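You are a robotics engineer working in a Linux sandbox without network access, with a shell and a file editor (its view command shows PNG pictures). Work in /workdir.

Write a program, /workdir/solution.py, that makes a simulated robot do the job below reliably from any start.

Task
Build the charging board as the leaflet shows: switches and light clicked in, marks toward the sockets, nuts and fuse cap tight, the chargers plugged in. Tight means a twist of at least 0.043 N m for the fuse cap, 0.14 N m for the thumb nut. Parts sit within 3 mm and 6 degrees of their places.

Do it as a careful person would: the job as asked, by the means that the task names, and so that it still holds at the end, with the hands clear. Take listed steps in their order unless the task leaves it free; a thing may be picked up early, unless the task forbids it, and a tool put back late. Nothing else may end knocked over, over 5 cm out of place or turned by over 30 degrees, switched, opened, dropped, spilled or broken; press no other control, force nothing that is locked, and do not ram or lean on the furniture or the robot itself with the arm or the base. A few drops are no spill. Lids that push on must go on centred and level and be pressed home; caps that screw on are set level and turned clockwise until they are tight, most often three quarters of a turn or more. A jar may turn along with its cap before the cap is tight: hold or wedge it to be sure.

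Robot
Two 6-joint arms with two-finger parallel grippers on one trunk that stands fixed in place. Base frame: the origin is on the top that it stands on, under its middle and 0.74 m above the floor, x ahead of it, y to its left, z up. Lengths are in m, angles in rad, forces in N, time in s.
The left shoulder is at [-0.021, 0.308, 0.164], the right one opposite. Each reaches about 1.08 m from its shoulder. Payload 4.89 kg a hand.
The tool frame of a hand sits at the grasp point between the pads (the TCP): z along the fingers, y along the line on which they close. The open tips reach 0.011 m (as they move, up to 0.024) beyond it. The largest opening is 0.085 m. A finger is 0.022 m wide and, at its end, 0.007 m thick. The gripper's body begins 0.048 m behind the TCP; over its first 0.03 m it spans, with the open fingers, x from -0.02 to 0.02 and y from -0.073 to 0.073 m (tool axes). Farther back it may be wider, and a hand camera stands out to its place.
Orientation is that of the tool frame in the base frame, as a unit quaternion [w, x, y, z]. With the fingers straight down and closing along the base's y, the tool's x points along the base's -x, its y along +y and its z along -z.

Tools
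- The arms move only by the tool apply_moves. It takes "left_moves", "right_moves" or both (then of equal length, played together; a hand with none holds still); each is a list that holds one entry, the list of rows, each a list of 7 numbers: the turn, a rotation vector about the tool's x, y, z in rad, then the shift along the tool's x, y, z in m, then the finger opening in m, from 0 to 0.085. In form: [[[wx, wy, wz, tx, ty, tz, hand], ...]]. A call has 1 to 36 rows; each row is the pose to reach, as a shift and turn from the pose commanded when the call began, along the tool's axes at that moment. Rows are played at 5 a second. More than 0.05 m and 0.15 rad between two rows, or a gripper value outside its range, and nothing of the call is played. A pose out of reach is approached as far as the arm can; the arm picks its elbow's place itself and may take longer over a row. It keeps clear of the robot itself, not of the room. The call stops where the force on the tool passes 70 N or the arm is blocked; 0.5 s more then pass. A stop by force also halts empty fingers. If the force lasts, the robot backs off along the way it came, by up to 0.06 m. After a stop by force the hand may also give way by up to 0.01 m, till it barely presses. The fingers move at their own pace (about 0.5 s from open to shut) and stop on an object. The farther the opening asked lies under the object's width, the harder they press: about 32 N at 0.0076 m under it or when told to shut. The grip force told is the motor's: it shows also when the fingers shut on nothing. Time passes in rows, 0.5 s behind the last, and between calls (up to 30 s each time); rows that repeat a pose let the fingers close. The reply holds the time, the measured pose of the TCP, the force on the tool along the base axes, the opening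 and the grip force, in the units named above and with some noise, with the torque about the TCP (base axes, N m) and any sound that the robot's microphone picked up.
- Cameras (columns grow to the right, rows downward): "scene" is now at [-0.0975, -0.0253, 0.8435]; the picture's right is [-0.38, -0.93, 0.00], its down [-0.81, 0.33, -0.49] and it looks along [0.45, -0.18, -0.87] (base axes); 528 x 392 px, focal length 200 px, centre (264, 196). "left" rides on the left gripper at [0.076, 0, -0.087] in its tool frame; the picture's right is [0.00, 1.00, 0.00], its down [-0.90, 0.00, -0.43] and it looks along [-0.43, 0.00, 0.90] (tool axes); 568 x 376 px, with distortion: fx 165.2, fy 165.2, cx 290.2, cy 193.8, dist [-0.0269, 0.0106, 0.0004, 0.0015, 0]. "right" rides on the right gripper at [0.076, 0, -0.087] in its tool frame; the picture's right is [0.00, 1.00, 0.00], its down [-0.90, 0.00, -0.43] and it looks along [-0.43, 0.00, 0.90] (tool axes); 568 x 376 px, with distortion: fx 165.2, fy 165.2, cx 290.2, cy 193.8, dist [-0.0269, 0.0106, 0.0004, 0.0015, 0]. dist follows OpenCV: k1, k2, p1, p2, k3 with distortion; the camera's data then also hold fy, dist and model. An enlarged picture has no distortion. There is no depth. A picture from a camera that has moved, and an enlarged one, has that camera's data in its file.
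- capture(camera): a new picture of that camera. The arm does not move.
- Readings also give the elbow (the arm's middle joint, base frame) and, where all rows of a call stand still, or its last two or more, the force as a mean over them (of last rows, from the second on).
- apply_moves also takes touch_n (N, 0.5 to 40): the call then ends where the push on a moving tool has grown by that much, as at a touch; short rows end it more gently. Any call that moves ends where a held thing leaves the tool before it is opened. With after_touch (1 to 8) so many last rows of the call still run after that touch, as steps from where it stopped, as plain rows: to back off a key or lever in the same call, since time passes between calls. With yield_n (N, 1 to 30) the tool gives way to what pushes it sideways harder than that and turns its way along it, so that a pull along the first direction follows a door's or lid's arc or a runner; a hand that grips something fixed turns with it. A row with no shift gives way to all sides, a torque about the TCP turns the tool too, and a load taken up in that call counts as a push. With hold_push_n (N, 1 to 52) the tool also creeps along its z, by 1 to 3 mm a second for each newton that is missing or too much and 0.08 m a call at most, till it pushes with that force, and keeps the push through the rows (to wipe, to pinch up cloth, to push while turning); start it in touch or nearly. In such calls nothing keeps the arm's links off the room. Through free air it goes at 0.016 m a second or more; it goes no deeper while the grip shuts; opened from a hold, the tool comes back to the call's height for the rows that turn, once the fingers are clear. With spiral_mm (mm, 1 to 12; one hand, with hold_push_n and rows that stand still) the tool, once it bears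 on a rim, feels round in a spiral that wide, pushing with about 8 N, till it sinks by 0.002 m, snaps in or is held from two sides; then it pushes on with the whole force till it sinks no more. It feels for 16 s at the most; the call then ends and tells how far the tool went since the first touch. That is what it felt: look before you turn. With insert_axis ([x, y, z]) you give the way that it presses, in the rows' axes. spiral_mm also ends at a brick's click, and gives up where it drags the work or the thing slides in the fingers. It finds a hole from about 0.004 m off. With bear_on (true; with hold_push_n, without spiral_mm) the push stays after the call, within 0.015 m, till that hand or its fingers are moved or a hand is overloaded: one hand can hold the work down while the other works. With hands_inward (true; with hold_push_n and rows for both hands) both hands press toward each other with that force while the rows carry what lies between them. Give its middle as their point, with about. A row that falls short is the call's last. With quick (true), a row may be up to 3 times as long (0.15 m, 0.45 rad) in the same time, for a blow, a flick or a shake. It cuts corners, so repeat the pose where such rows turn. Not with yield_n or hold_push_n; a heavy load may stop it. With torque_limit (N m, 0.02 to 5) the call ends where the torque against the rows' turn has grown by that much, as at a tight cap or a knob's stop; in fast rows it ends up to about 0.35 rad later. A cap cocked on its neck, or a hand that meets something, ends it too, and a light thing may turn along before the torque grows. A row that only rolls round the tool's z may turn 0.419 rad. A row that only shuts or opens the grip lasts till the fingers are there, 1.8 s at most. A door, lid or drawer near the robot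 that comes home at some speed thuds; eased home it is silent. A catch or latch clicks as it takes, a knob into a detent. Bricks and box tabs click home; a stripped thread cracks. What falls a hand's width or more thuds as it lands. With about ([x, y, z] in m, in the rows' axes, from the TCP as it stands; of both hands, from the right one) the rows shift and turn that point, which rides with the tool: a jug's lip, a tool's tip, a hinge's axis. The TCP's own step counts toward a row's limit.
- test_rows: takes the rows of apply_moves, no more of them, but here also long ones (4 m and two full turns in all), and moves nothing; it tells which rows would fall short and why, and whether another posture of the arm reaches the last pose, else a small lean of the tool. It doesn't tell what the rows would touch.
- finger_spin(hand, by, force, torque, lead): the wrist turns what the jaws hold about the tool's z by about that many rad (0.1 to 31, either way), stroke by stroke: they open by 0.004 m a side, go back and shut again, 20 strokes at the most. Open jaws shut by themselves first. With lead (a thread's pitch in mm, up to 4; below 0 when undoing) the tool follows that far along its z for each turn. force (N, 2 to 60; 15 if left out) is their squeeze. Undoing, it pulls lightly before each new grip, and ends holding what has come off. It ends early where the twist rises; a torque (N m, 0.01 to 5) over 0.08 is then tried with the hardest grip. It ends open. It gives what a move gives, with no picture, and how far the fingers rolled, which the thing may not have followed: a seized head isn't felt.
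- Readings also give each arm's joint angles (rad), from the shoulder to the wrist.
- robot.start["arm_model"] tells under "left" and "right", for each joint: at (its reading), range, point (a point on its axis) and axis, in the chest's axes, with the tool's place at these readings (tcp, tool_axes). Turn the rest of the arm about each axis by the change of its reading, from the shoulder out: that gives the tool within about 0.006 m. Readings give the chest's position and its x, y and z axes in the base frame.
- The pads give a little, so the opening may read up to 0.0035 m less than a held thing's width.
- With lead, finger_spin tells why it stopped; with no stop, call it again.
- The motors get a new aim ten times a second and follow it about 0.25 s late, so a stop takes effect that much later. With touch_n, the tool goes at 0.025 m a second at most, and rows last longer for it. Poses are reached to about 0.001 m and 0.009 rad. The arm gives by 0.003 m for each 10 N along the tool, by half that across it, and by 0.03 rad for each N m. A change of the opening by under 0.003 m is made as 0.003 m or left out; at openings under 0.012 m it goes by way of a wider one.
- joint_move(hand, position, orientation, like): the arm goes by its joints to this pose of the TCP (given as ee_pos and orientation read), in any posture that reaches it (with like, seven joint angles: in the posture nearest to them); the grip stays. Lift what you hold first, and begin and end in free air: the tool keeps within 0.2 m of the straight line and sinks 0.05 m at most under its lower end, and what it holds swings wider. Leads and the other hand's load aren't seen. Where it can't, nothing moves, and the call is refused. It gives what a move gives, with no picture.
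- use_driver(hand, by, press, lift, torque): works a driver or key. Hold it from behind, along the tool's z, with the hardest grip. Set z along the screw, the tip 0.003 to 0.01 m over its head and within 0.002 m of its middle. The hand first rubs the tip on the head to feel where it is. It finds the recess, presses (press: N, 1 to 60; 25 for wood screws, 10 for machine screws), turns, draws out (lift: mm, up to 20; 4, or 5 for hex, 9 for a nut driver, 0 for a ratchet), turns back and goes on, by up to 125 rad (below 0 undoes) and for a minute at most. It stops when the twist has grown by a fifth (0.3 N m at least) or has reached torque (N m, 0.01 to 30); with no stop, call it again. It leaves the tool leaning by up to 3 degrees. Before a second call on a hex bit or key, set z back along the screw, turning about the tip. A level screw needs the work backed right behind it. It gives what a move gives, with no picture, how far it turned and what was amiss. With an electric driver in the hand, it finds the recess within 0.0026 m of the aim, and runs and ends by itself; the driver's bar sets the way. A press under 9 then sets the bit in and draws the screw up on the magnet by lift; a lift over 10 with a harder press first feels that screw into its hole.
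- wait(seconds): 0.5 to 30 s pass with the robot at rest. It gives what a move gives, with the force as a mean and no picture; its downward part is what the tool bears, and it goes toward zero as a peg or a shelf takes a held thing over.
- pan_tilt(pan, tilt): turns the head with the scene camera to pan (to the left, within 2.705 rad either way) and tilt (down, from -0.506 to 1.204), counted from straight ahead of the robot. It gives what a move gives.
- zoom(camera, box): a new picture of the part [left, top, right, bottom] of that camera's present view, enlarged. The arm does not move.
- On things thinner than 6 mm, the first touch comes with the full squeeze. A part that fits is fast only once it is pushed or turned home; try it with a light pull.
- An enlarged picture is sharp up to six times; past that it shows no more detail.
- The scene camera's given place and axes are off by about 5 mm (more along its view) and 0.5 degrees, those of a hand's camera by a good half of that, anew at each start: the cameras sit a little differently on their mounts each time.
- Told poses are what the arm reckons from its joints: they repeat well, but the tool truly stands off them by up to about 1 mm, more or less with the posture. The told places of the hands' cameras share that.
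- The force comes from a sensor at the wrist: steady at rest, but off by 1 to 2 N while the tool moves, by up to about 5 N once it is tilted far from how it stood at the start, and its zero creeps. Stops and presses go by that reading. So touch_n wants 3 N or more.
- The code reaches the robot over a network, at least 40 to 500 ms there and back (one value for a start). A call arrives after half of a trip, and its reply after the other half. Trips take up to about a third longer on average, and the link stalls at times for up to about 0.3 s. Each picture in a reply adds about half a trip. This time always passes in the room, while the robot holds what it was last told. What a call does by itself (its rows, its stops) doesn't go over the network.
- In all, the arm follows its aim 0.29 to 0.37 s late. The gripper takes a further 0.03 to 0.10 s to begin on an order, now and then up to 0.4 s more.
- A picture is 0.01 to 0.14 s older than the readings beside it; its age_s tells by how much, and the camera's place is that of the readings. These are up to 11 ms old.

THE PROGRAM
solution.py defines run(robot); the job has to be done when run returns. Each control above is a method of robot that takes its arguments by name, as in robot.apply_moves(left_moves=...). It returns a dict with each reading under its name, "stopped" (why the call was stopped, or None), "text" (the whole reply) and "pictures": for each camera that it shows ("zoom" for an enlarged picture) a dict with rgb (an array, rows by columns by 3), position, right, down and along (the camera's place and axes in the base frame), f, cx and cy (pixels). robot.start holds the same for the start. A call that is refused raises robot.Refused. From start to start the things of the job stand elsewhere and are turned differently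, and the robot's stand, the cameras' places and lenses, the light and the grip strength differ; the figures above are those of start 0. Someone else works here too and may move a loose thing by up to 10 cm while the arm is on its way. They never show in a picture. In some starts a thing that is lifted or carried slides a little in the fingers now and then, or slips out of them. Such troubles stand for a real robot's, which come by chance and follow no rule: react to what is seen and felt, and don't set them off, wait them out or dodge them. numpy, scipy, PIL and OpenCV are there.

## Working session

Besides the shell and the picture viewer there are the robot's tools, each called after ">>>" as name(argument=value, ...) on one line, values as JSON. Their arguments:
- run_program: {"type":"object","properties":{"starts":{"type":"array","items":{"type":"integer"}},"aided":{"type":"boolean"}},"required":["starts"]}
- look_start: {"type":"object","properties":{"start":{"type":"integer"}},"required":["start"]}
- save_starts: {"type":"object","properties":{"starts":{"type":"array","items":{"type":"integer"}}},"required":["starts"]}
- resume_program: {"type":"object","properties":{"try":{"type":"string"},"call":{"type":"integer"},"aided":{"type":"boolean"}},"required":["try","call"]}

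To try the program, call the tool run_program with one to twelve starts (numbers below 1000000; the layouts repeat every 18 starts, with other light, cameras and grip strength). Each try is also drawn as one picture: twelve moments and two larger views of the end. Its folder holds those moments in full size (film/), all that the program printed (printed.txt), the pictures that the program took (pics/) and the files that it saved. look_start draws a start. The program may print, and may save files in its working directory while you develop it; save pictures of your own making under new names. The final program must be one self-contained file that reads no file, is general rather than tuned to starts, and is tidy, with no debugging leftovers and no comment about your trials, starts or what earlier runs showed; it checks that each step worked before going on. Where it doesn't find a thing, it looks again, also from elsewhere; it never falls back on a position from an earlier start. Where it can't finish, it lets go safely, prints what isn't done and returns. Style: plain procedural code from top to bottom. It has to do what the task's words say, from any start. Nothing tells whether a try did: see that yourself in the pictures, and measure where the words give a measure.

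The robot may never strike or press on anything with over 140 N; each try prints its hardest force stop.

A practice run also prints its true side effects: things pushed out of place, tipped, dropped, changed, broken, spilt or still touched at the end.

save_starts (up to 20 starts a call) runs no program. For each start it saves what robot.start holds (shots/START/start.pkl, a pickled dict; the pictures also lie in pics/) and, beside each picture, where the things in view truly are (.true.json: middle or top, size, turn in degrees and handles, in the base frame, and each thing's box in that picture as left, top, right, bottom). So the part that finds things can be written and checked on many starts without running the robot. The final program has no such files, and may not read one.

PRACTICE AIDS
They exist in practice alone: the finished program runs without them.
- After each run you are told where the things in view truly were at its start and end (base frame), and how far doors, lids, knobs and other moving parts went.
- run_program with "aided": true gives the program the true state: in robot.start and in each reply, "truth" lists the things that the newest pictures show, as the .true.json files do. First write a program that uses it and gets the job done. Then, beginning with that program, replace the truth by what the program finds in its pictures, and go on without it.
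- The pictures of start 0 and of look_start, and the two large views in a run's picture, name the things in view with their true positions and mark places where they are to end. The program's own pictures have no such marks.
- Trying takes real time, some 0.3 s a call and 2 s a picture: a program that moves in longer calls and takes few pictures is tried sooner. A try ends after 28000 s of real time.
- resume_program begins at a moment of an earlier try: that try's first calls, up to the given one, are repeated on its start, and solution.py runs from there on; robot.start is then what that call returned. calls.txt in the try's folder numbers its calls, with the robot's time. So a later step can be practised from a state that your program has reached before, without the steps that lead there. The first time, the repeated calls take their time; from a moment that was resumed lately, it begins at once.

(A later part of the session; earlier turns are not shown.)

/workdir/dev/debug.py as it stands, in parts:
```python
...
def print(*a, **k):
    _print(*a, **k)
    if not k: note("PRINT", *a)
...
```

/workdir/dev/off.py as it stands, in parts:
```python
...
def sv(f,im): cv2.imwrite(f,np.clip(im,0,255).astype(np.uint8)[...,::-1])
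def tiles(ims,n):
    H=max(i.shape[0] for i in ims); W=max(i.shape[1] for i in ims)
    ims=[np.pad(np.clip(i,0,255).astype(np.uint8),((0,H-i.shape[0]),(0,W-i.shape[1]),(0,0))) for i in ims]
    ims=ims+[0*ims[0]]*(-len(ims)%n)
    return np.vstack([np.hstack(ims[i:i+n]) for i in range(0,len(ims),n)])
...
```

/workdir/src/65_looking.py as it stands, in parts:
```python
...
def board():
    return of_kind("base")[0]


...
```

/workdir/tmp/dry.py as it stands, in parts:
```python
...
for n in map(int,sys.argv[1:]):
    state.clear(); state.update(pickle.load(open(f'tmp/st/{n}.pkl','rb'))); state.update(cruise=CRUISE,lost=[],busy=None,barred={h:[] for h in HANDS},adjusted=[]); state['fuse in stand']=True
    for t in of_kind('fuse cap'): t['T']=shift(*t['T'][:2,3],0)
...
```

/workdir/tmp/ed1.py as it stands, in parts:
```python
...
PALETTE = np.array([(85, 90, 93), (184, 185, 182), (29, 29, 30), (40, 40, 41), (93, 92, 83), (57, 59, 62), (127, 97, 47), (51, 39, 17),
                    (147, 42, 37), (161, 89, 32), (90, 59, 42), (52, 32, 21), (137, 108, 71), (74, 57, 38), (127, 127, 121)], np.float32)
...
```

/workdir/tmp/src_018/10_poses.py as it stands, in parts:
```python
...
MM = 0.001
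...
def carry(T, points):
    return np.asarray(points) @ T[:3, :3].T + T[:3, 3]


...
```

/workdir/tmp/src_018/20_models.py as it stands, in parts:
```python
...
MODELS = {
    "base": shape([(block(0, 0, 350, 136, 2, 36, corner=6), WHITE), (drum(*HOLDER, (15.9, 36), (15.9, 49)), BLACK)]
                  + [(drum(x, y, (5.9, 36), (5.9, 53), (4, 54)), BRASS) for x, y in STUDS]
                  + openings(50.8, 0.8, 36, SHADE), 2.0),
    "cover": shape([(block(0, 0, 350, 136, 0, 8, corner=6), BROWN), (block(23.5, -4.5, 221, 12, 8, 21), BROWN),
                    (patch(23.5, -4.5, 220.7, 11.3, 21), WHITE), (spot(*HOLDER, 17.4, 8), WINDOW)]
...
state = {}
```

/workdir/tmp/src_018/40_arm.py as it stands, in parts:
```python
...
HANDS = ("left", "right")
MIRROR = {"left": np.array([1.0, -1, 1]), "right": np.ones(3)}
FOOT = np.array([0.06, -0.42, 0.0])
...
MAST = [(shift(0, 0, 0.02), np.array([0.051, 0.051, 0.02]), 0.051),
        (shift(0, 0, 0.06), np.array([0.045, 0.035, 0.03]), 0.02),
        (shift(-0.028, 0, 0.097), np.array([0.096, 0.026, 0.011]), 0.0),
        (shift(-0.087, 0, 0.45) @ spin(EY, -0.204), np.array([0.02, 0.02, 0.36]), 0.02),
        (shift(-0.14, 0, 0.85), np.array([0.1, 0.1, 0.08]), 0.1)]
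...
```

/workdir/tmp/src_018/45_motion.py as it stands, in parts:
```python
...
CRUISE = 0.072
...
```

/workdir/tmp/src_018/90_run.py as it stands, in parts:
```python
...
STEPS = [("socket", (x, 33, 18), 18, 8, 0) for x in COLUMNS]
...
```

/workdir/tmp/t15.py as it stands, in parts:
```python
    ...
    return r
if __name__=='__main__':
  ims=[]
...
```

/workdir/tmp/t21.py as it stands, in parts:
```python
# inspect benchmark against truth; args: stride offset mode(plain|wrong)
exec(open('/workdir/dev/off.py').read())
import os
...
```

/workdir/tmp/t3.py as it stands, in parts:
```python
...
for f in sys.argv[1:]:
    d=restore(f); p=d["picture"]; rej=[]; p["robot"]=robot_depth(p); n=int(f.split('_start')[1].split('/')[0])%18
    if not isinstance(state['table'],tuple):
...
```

View /workdir/tmp/a.png

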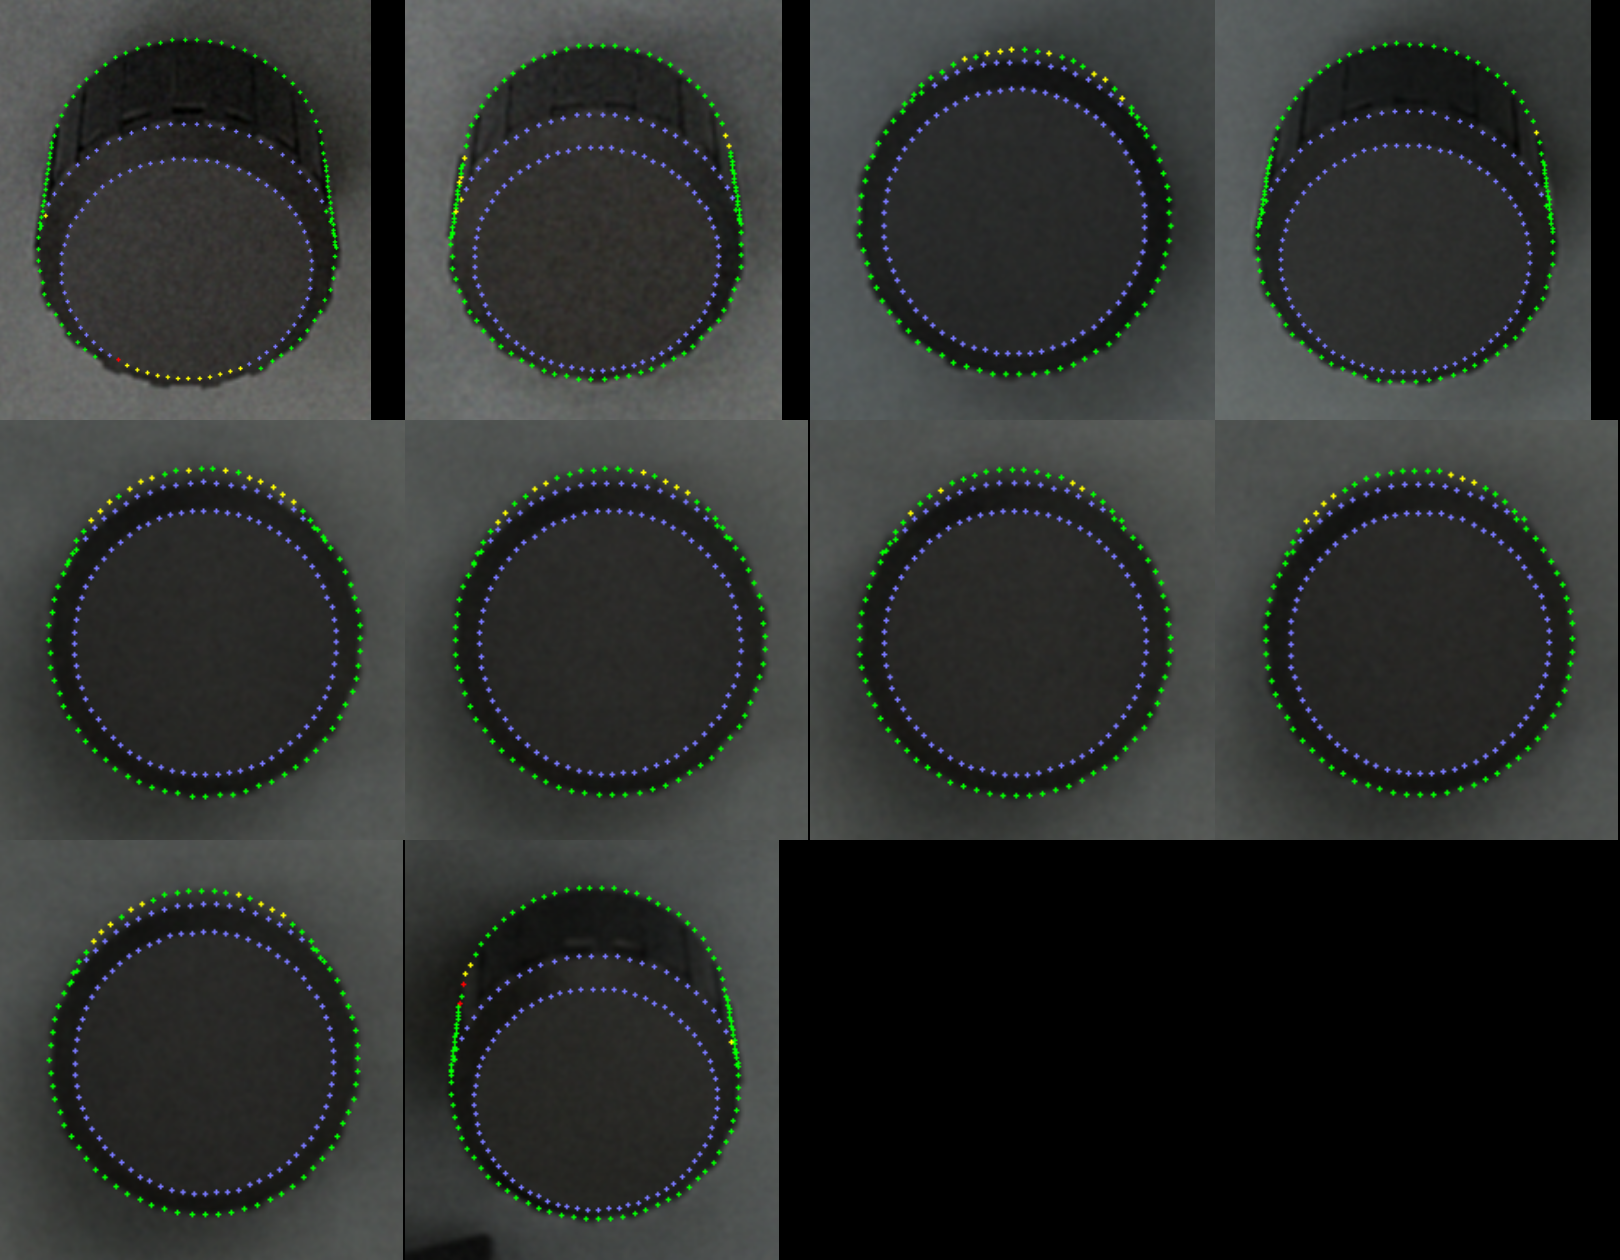

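```bash
cd /workdir; export OMP_NUM_THREADS=1 OPENBLAS_NUM_THREADS=1; sed -i 's/    d=restore(f); p=d\["picture"\]; rej=\[\]; /    d=restore(f); p=d["picture"]; rej=[]; state["things"]=[]; state["fuse in stand"]=True; /' tmp/t3.py
ls runs/01[07]_*/overview.pkl > tmp/ovs.txt; sed -i 's#runs/010_start0/overview.pkl#runs/018_start0/0012_survey.pkl#' tmp/ovs.txt; python tmp/t3.py $(head -9 tmp/ovs.txt) > tmp/b1.txt 2>&1 & python tmp/t3.py $(tail -9 tmp/ovs.txt) > tmp/b2.txt 2>&1; wait; cat tmp/b1.txt tmp/b2.txt | cut -c1-170
```

```text
0 29.6 rej 7 missing {}
11 27.8 rej 4 missing {}
5 30.3 rej 7 missing {}
  black charger  [ 0.5493 -0.6958  0.0359] up [0 0 1] score 9.5 fill 1.28 seen 0.97 sup 0.78 
7 32.6 rej 8 missing {}
  black charger  [ 0.5945 -0.5938  0.0359] up [0 0 1] score 9.6 fill 1.14 seen 0.96 sup 0.86 
8 31.7 rej 3 missing {}
9 37.0 rej 14 missing {'socket': 1}
  white charger  [0.1045 0.1304 0.0359] up [0 0 1] score 15.7 fill 1.59 seen 1.00 sup 1.00 
  main switch    [0.2721 0.4518 0.017 ] up [-1  0  0] score 0.2 fill 0.43 seen 0.99 sup 0.63 err [  -8. -119.    0.] dyaw -166 tilt 0
1 29.6 rej 4 missing {}
  black charger  [ 0.5706 -0.6339  0.0359] up [0 0 1] score 19.2 fill 1.85 seen 1.00 sup 0.90 
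2 29.9 rej 4 missing {}
3 26.6 rej 3 missing {}
4 26.5 rej 4 missing {}
6 28.1 rej 3 missing {}
  small switch   [ 0.1965 -0.4506  0.011 ] up [1 0 0] score 2.7 fill 2.24 seen 0.97 sup 0.69 err [-13.   7.   0.] dyaw -25 tilt 90
10 26.1 rej 3 missing {}
12 28.1 rej 6 missing {}
13 28.5 rej 3 missing {}
14 32.1 rej 4 missing {}
  pilot light    [0.2142 0.5095 0.0069] up [1 0 0] score 0.1 fill 2.00 seen 0.88 sup 0.61 err [-436.  242.   -0.] dyaw 98 tilt 90
  white charger  [0.0739 0.1594 0.0359] up [0 0 1] score 13.8 fill 1.56 seen 1.00 sup 0.97 
15 26.2 rej 2 missing {}
16 28.8 rej 6 missing {}
  stand          [0.1554 0.2181 0.0065] up [0 0 1] score 14.6 fill 3.69 seen 1.00 sup 0.66 
17 29.8 rej 3 missing {}
```

```bash
cd /workdir; python - <<'EOF'
import cv2,numpy as np
a=[cv2.imread(f'tmp/st/{n}.jpg') for n in (9,14)]
print(a[0].shape)
cv2.imwrite('tmp/a.png',np.hstack([i[250:1100,350:1300] for i in a]))
EOF
```

```text
(1176, 1584, 3)
```

View /workdir/tmp/a.png

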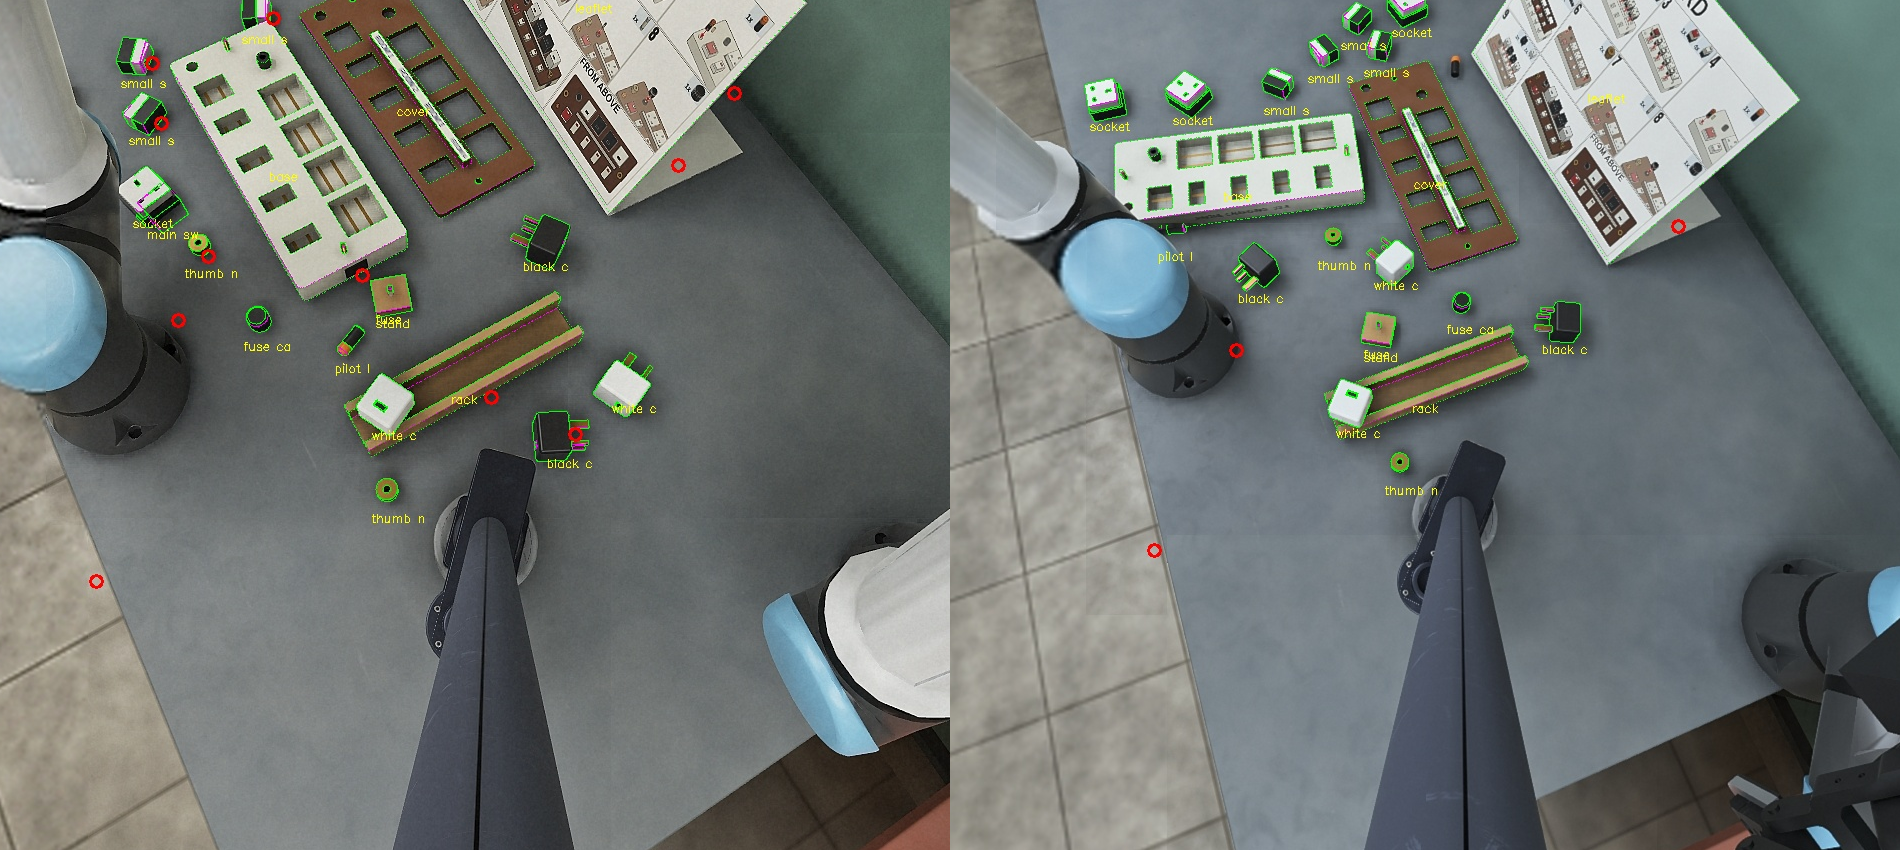

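```bash
cd /workdir; cat > tmp/t23.py <<'EOF'
exec(open('/workdir/dev/off.py').read())
def load(n):
    state.clear(); state.update(pickle.load(open(f'tmp/st/{n}.pkl','rb'))); state.update(cruise=CRUISE,lost=[],busy=None,barred={h:[] for h in HANDS},adjusted=[])
def topview(n,s=600):
    im=np.full((int(1.25*s),int(1.25*s),3),60,np.uint8); sg=1 if board()['T'][1,3]>0 else -1
    def px(p): p=np.asarray(p); return np.stack([(p[...,0]+.25)*s,((1.0 if sg>0 else .25)-p[...,1])*s],-1).round().astype(np.int32)
    fr,h=state['table']; cv2.polylines(im,[px(carry(fr,[(a*h[0],b*h[1],0) for a,b in((1,1),(1,-1),(-1,-1),(-1,1))]))],True,(150,150,150))
    for hd in HANDS:
        for r in (.077,.195,.91): cv2.circle(im,tuple(px(FOOT*MIRROR[hd]).tolist()),int(r*s),(90,90,200))
    for f,hf,c in MAST[:3]+state['room']: cv2.polylines(im,[px(carry(f,[(a*hf[0],b*hf[1],0) for a,b in((1,1),(1,-1),(-1,-1),(-1,1))]))],True,(200,90,90))
    for t in state['things']:
        m=MODELS[t['kind']]
        for P,c in sorted(zip(m['points'],m['colours']),key=lambda a:carry(t['T'],a[0])[:,2].max()): cv2.fillConvexPoly(im,cv2.convexHull(px(carry(t['T'],P))),PALETTE[c].astype(int).tolist())
    cv2.putText(im,str(n),(10,30),0,1,(255,255,0)); return im
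if __name__=='__main__' and sys.argv[0].endswith('t23.py'):
    ims=[]
    for n in map(int,sys.argv[1:]):
        load(n); ims.append(topview(n,500))
        print(n,[round(1e3*min(np.hypot(*(carry(board()['T'],MM*np.array(s[1]))-FOOT*MIRROR[h])[:2]) for h in HANDS)) for s in STEPS[:15]])
    sv('tmp/a.png',tiles(ims,3))
EOF
python tmp/t23.py 2 3 5 7 8 11 12 14 16; python - <<'EOF'
import sys; sys.argv=['x']
exec(open('/workdir/tmp/t23.py').read())
for n in (0,1,4,6,9,10,13,15,17):
    load(n); print(n,[round(1e3*min(np.hypot(*(carry(board()['T'],MM*np.array(s[1]))-FOOT*MIRROR[h])[:2]) for h in HANDS)) for s in STEPS[:15]])
EOF
```

```text
2 [316, 340, 373, 411, 235, 251, 281, 319, 363, 222, 312, 271, 414, 303, 303]
3 [319, 348, 384, 425, 235, 257, 292, 334, 381, 216, 321, 265, 432, 301, 301]
5 [320, 342, 374, 411, 239, 254, 282, 319, 362, 227, 313, 276, 413, 308, 308]
7 [243, 247, 265, 294, 320, 313, 316, 330, 354, 340, 280, 295, 347, 253, 253]
8 [320, 326, 343, 369, 254, 250, 258, 279, 310, 259, 294, 306, 360, 324, 324]
11 [307, 315, 333, 361, 240, 237, 247, 270, 304, 244, 282, 291, 354, 309, 309]
12 [337, 323, 321, 330, 294, 271, 254, 251, 262, 314, 291, 354, 307, 357, 357]
14 [288, 304, 331, 366, 213, 219, 241, 274, 315, 210, 274, 258, 366, 283, 283]
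16 [380, 347, 321, 305, 367, 328, 288, 257, 237, 398, 319, 429, 264, 416, 416]
0 [313, 336, 367, 404, 232, 247, 275, 312, 356, 221, 307, 270, 407, 301, 301]
1 [333, 357, 390, 428, 251, 268, 298, 336, 380, 236, 329, 285, 431, 318, 318]
4 [320, 342, 373, 411, 239, 254, 282, 319, 362, 227, 313, 276, 413, 308, 308]
6 [319, 344, 377, 416, 237, 254, 285, 324, 369, 222, 316, 271, 420, 305, 305]
9 [388, 357, 334, 321, 370, 333, 297, 269, 252, 400, 328, 432, 281, 422, 422]
10 [316, 338, 369, 407, 235, 250, 278, 315, 358, 224, 309, 273, 409, 304, 304]
13 [313, 336, 368, 406, 233, 248, 276, 313, 357, 221, 307, 270, 408, 302, 302]
15 [310, 330, 360, 396, 231, 243, 268, 304, 346, 222, 301, 271, 397, 301, 301]
17 [373, 343, 321, 310, 354, 317, 281, 255, 240, 383, 313, 416, 272, 406, 406]
```

View /workdir/tmp/a.png

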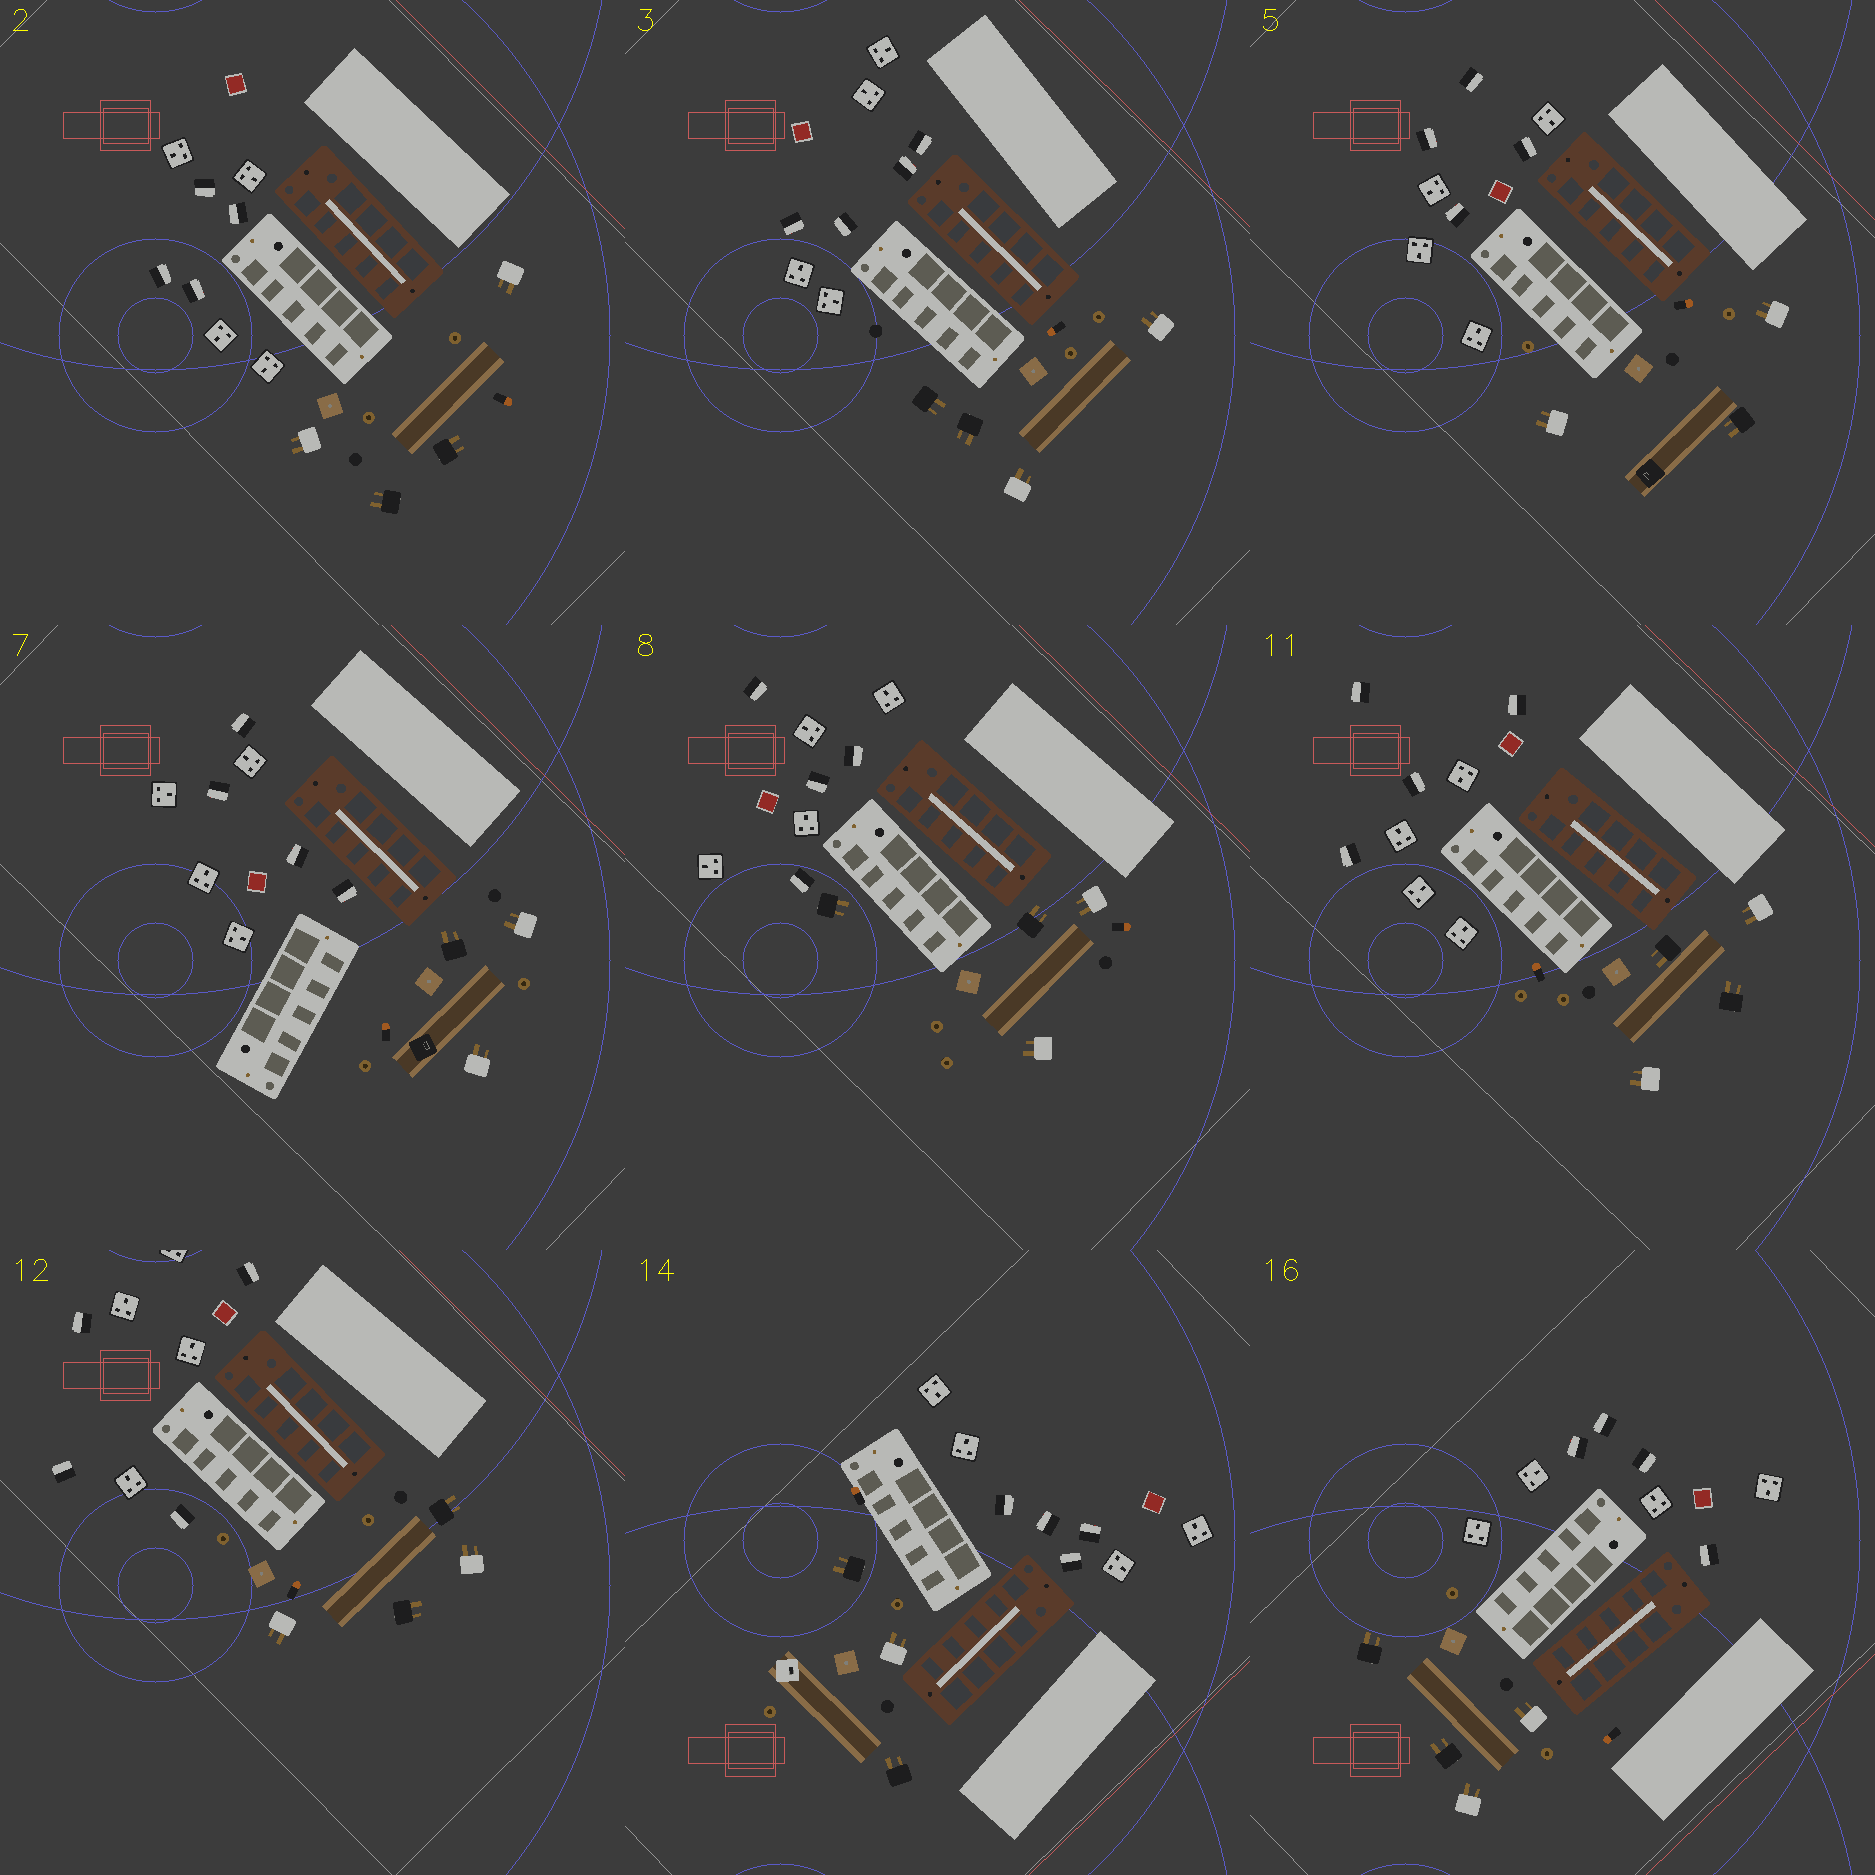

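```bash
cd /workdir; ls; wc -l src/*.py; cat build.sh; cat src/10_poses.py src/20_models.py
```

```text
__pycache__
build.sh
dev
pics
runs
shots
solution.py
src
start0
tmp
   64 src/10_poses.py
  144 src/20_models.py
  202 src/40_arm.py
  253 src/45_motion.py
  285 src/50_vision.py
  259 src/55_finding.py
  124 src/60_survey.py
  136 src/65_looking.py
  183 src/70_planning.py
  123 src/75_handling.py
   66 src/80_fitting.py
   55 src/90_run.py
 1894 total
#!/bin/bash
# build.sh            -> final solution.py ; build.sh dev/a.py dev/b.py -> dev build with these appended
cd /workdir; cat src/*.py "$@" > solution.py; python -m py_compile solution.py && wc -l solution.py
"""Build the charging board of the leaflet: sockets, switches, light, cover, nuts, fuse, cap and chargers.

Things are found by matching small solid models to the pictures. A part that lies wrongly, or where
no upright grip reaches it, is first set down upright on a free spot (a charger in the wooden rack).
It is then taken from above, lined up with its place in the hand's own picture, and pushed or
screwed home. Poses are 4 x 4 matrices in the base frame.
"""
import re

import cv2
import numpy as np
from scipy.sparse.csgraph import dijkstra
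from scipy.spatial import ConvexHull
from scipy.spatial.transform import Rotation

PI = np.pi
EX, EY, EZ = np.eye(3)
MM = 0.001


# ---------------------------------------------------------------- poses

def turn(vector):
    """Rotation matrix of a rotation vector."""
    return cv2.Rodrigues(np.asarray(vector, float))[0]


def turn_vector(matrix):
    return Rotation.from_matrix(matrix[:3, :3]).as_rotvec()


def pose(place=(0, 0, 0), rotation=None):
    T = np.eye(4)
    T[:3, 3] = place
    if rotation is not None:
        T[:3, :3] = rotation
    return T


def shift(x, y, z):
    return pose((x, y, z))


def spin(axis, angle):
    return pose(rotation=turn(axis * angle))


def inverse(T):
    return pose(-T[:3, :3].T @ T[:3, 3], T[:3, :3].T)


def carry(T, points):
    return np.asarray(points) @ T[:3, :3].T + T[:3, 3]


def nudged(T, change):
    """T shifted by change[:3] and turned about its own origin by change[3:], in the outer axes."""
    return pose(T[:3, 3] + change[:3], turn(change[3:]) @ T[:3, :3])


def apart(A, B):
    """Distance and angle between two poses."""
    cosine = (np.trace(A[:3, :3].T @ B[:3, :3]) - 1) / 2
    return np.linalg.norm(A[:3, 3] - B[:3, 3]), np.arccos(np.clip(cosine, -1, 1))


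# ---------------------------------------------------------------- shapes of the things (mm)

# Colours, and how dark and how light each may look beside the table (natural logarithm).
GREY, WHITE, BLACK, GLOSS, SHADE, WINDOW, BRASS, DULL, RED, ORANGE, BROWN, WALL, WOOD, GROOVE, STEEL = range(15)
PALETTE = np.array([(85, 90, 93), (184, 185, 182), (29, 29, 30), (40, 40, 41), (93, 92, 83), (57, 59, 62), (127, 97, 47), (51, 39, 17),
                    (147, 42, 37), (161, 89, 32), (90, 59, 42), (52, 32, 21), (137, 108, 71), (74, 57, 38), (127, 127, 121)], np.float32)
DARKEST = np.array([-0.08, 0.5, -2.5, -2.5, -0.5, -0.7, -1.2, -1.5, -0.6, -0.4, -0.6, -1.5, -0.6, -1.0, -0.2], np.float32)
LIGHTEST = np.array([0.06, 0.95, -0.5, 0.15, 0.35, 0.0, 0.45, -0.3, -0.1, 0.15, -0.1, -0.3, 0.35, -0.1, 0.9], np.float32)
FILM = 0.02
FEET, BASE_TOP, COVER_TOP, RACK_TOP = 0.002, 0.036, 0.008, 0.03
COLUMNS = (-60, 0, 60, 120)
STUDS = ((-159, 4), (159, -4))
HOLDER = (-115, 33)


def block(x, y, width, depth, z0, z1, corner=0.0, edge=0.0):
    """Corner points of a box, with its upright edges (corner) or all its edges (edge) rounded."""
    radius = max(corner, edge)
    arc = np.linspace(0, PI / 2, 5 if radius > 1.5 else 3 if radius else 1)
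    points = []
    for lean in arc if edge else [0.0]:
        r = radius - edge * (1 - np.cos(lean))
        inset = edge * (1 - np.sin(lean))
        for sx, sy, z in ((sx, sy, z) for sx in (-1, 1) for sy in (-1, 1) for z in (z0 + inset, z1 - inset)):
            points += [(x + sx * (width / 2 - radius + r * np.cos(a)), y + sy * (depth / 2 - radius + r * np.sin(a)), z)
                       for a in arc]
    return np.array(points) * MM


def drum(x, y, *rings):
    """Points of an upright body of revolution; each ring is (diameter, height)."""
    angles = np.arange(24) * PI / 12
    return np.array([(x + d / 2 * np.cos(a), y + d / 2 * np.sin(a), z) for d, z in rings for a in angles]) * MM


def patch(x, y, width, depth, z):
    return block(x, y, width, depth, z, z + FILM)


def spot(x, y, diameter, z):
    return drum(x, y, (diameter, z), (diameter, z + FILM))


def slanted(points):
    """Tips what lies above a switch's frame to the slope of its rocker."""
    return points - np.outer((points[:, 2] > 31 * MM) * points[:, 1] * 0.097, EZ)


def shape(solids, spacing=1.5):
    """A model made of convex solids (points, colour): their faces, and samples along their edges."""
    model = {"planes": [], "colours": [], "points": [], "bounds": [], "boxes": []}
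    samples = []
    for points, colour in solids:
        hull = ConvexHull(points)
        normals = hull.equations[:, :3]
        middle, half = (points.max(0) + points.min(0)) / 2, np.ptp(points, axis=0) / 2
        model["planes"].append(hull.equations[np.unique(hull.equations.round(5), axis=0, return_index=True)[1]])
        model["colours"].append(colour)
        model["points"].append(points[hull.vertices])
        model["bounds"].append((middle, np.linalg.norm(points - middle, axis=1).max()))
        if half.min() > 0.8 * MM and colour != WINDOW:
            circular = np.linalg.norm((points - middle)[:, :2], axis=1).max() < 1.01 * half[:2].min()
            model["boxes"].append((pose(middle), half, half[0] if circular else 0.0))
        for i, neighbours in enumerate(hull.neighbors):
            for k, j in enumerate(neighbours):
                bend = normals[i] @ normals[j]
                if j < i or bend > 0.9999:
                    continue
                a, b = points[np.delete(hull.simplices[i], k)]
                length = np.linalg.norm(b - a)
                count = int(length / (spacing * MM) + 0.7)
                samples += [(*(a + (b - a) * (n + 0.5) / count), *((b - a) / length), *normals[i], *normals[j], bend < 0.75)
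                            for n in range(count)]
    model["edges"] = np.array(samples)
    model["hull"] = np.vstack(model["points"])[ConvexHull(np.vstack(model["points"])).vertices]
    model["middle"] = (model["hull"].max(0) + model["hull"].min(0)) / 2
    model["radius"] = np.linalg.norm(model["hull"] - model["middle"], axis=1).max()
    return model


def openings(socket, extra, z0, z1):
    """The pockets of the base, or the windows of the cover."""
    holes = [block(x, 33, socket, socket, z0, z1) for x in COLUMNS]
    holes += [block(x, -37, 22 + extra, 38 + extra, z0, z1) for x in COLUMNS]
    return holes + [block(-112, -37, 34 + extra, 38 + extra, z0, z1), drum(-157, -45, (13.9 + extra, z0), (13.9 + extra, z1))]


def switch_shape(width, rocker, mark):
    return shape([(block(0, 0, width, 38, 0, 18, edge=0.8), BLACK), (block(0, 0, width, 38, 18, 30, edge=0.8), WHITE),
                  (slanted(block(0, 0, width - 4.3, 29.8, 29, 32.6)), rocker),
                  (slanted(block(0, 9.7, 10.1, 5.6, 32.6, 32.7)), mark)], 1.0)


def charger_shape(colour, sheen):
    """A charger; the sheen on its rounded edges makes it look that much smaller."""
    pins = [block(0, 11.1, 3.8, 7.8, -22.2, 0), block(11.1, -11.1, 6, 3.8, -17.4, 0), block(-11.1, -11.1, 6, 3.8, -17.4, 0)]
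    port = [(patch(0, -7.5, 13.6, 6.6, 34), STEEL), (patch(0, -7.5, 11.6, 4.6, 34 + FILM), BLACK)]
    return shape([(block(0, 0, 42 - sheen, 44 - sheen, sheen / 2, 34 - sheen / 2, edge=4), colour)] + port + [(pin, BRASS) for pin in pins], 1.0)


def leaflet_shape():
    lean = spin(EX, np.arctan2(262, 147))
    model = shape([(carry(lean, block(0, 150, 424, 300, -1, 0)), WHITE)], 5.0)
    model["boxes"] = [(lean @ shift(0, 0.15, -0.01), np.array([0.217, 0.157, 0.015]), 0.0),
                      (shift(0, 0.17, 0.13), np.array([0.217, 0.035, 0.13]), 0.0)]
    return model


MODELS = {
    "base": shape([(block(0, 0, 350, 136, 2, 36, corner=6), WHITE), (drum(*HOLDER, (15.9, 36), (15.9, 49)), BLACK)]
                  + [(drum(x, y, (5.9, 36), (5.9, 53), (4, 54)), BRASS) for x, y in STUDS]
                  + [(hole, SHADE) for hole in openings(50.8, 0.8, 36, 36 + FILM)], 2.0),
    "cover": shape([(block(0, 0, 350, 136, 0, 8, corner=6), BROWN), (block(23.5, -4.5, 221, 12, 8, 21), BROWN),
                    (patch(23.5, -4.5, 220.7, 11.3, 21), WHITE)] + [(spot(x, y, 7.6, 8), BLACK) for x, y in STUDS]
                   + [(hole, WINDOW) for hole in openings(45.2, 1.2, 0, 8 + FILM) + [drum(*HOLDER, (17.4, 0), (17.4, 8 + FILM))]], 2.0),
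    "leaflet": leaflet_shape(),
    "rack": shape([(block(0, y, 260, 10, 0, 30, edge=0.8), WOOD) for y in (-23, 23)]
                  + [(block(0, y, 259, 2 * FILM, 4.5, 29.4), GROOVE) for y in (-18, 18)] + [(block(0, 0, 260, 36, 0, 4.5), GROOVE)], 2.0),
    "stand": shape([(block(0, 0, 40, 40, 0, 13, corner=1.2), WOOD)], 1.0),
    "socket": shape([(block(0, 0, 50, 50, 0, 18, corner=3), BLACK), (block(0, 0, 44.1, 44.1, 18, 30, corner=2.5), WHITE),
                     (patch(0, 11.1, 4.7, 8.7, 30), BLACK), (patch(11.1, -11.1, 7, 4.7, 30), BLACK),
                     (patch(-11.1, -11.1, 7, 4.7, 30), BLACK)], 1.0),
    "main switch": switch_shape(34, RED, WHITE),
    "small switch": switch_shape(22, WHITE, RED),
    "pilot light": shape([(drum(0, 0, (11.7, 0), (13.6, 1), (13.6, 23.8)), BLACK),
                          (drum(0, 0, (13.8, 23.8), (13.8, 31.8), (7.7, 34.9)), ORANGE)], 1.0),
    "thumb nut": shape([(drum(0, 0, (16, 0), (16, 6.5)), DULL), (drum(0, 0, (22, 6.5), (22, 17)), DULL),
                        (spot(0, 0, 21.9, 17), BRASS), (spot(0, 0, 7.7, 17 + FILM), DULL)], 1.0),
    "fuse": shape([(drum(0, 0, (5.5, 0), (5.5, 25)), STEEL)], 0.7),
    "fuse cap": shape([(drum(0, 0, (24, 0), (24, 16.8), (20, 19)), BLACK)], 1.0),
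    "white charger": charger_shape(WHITE, 0),
    "black charger": charger_shape(BLACK, 0.8),
}
COUNTS = {"base": 1, "cover": 1, "leaflet": 1, "rack": 1, "stand": 1, "socket": 4, "main switch": 1, "small switch": 4,
          "pilot light": 1, "thumb nut": 2, "fuse": 1, "fuse cap": 1, "white charger": 2, "black charger": 2}
LARGE = ("leaflet", "cover", "base", "rack")
ROUND = ("pilot light", "thumb nut", "fuse", "fuse cap")
CHARGERS = ("white charger", "black charger")
FURNITURE = LARGE + ("stand",)
LYING = CHARGERS + ("small switch", "pilot light")

state = {}
```

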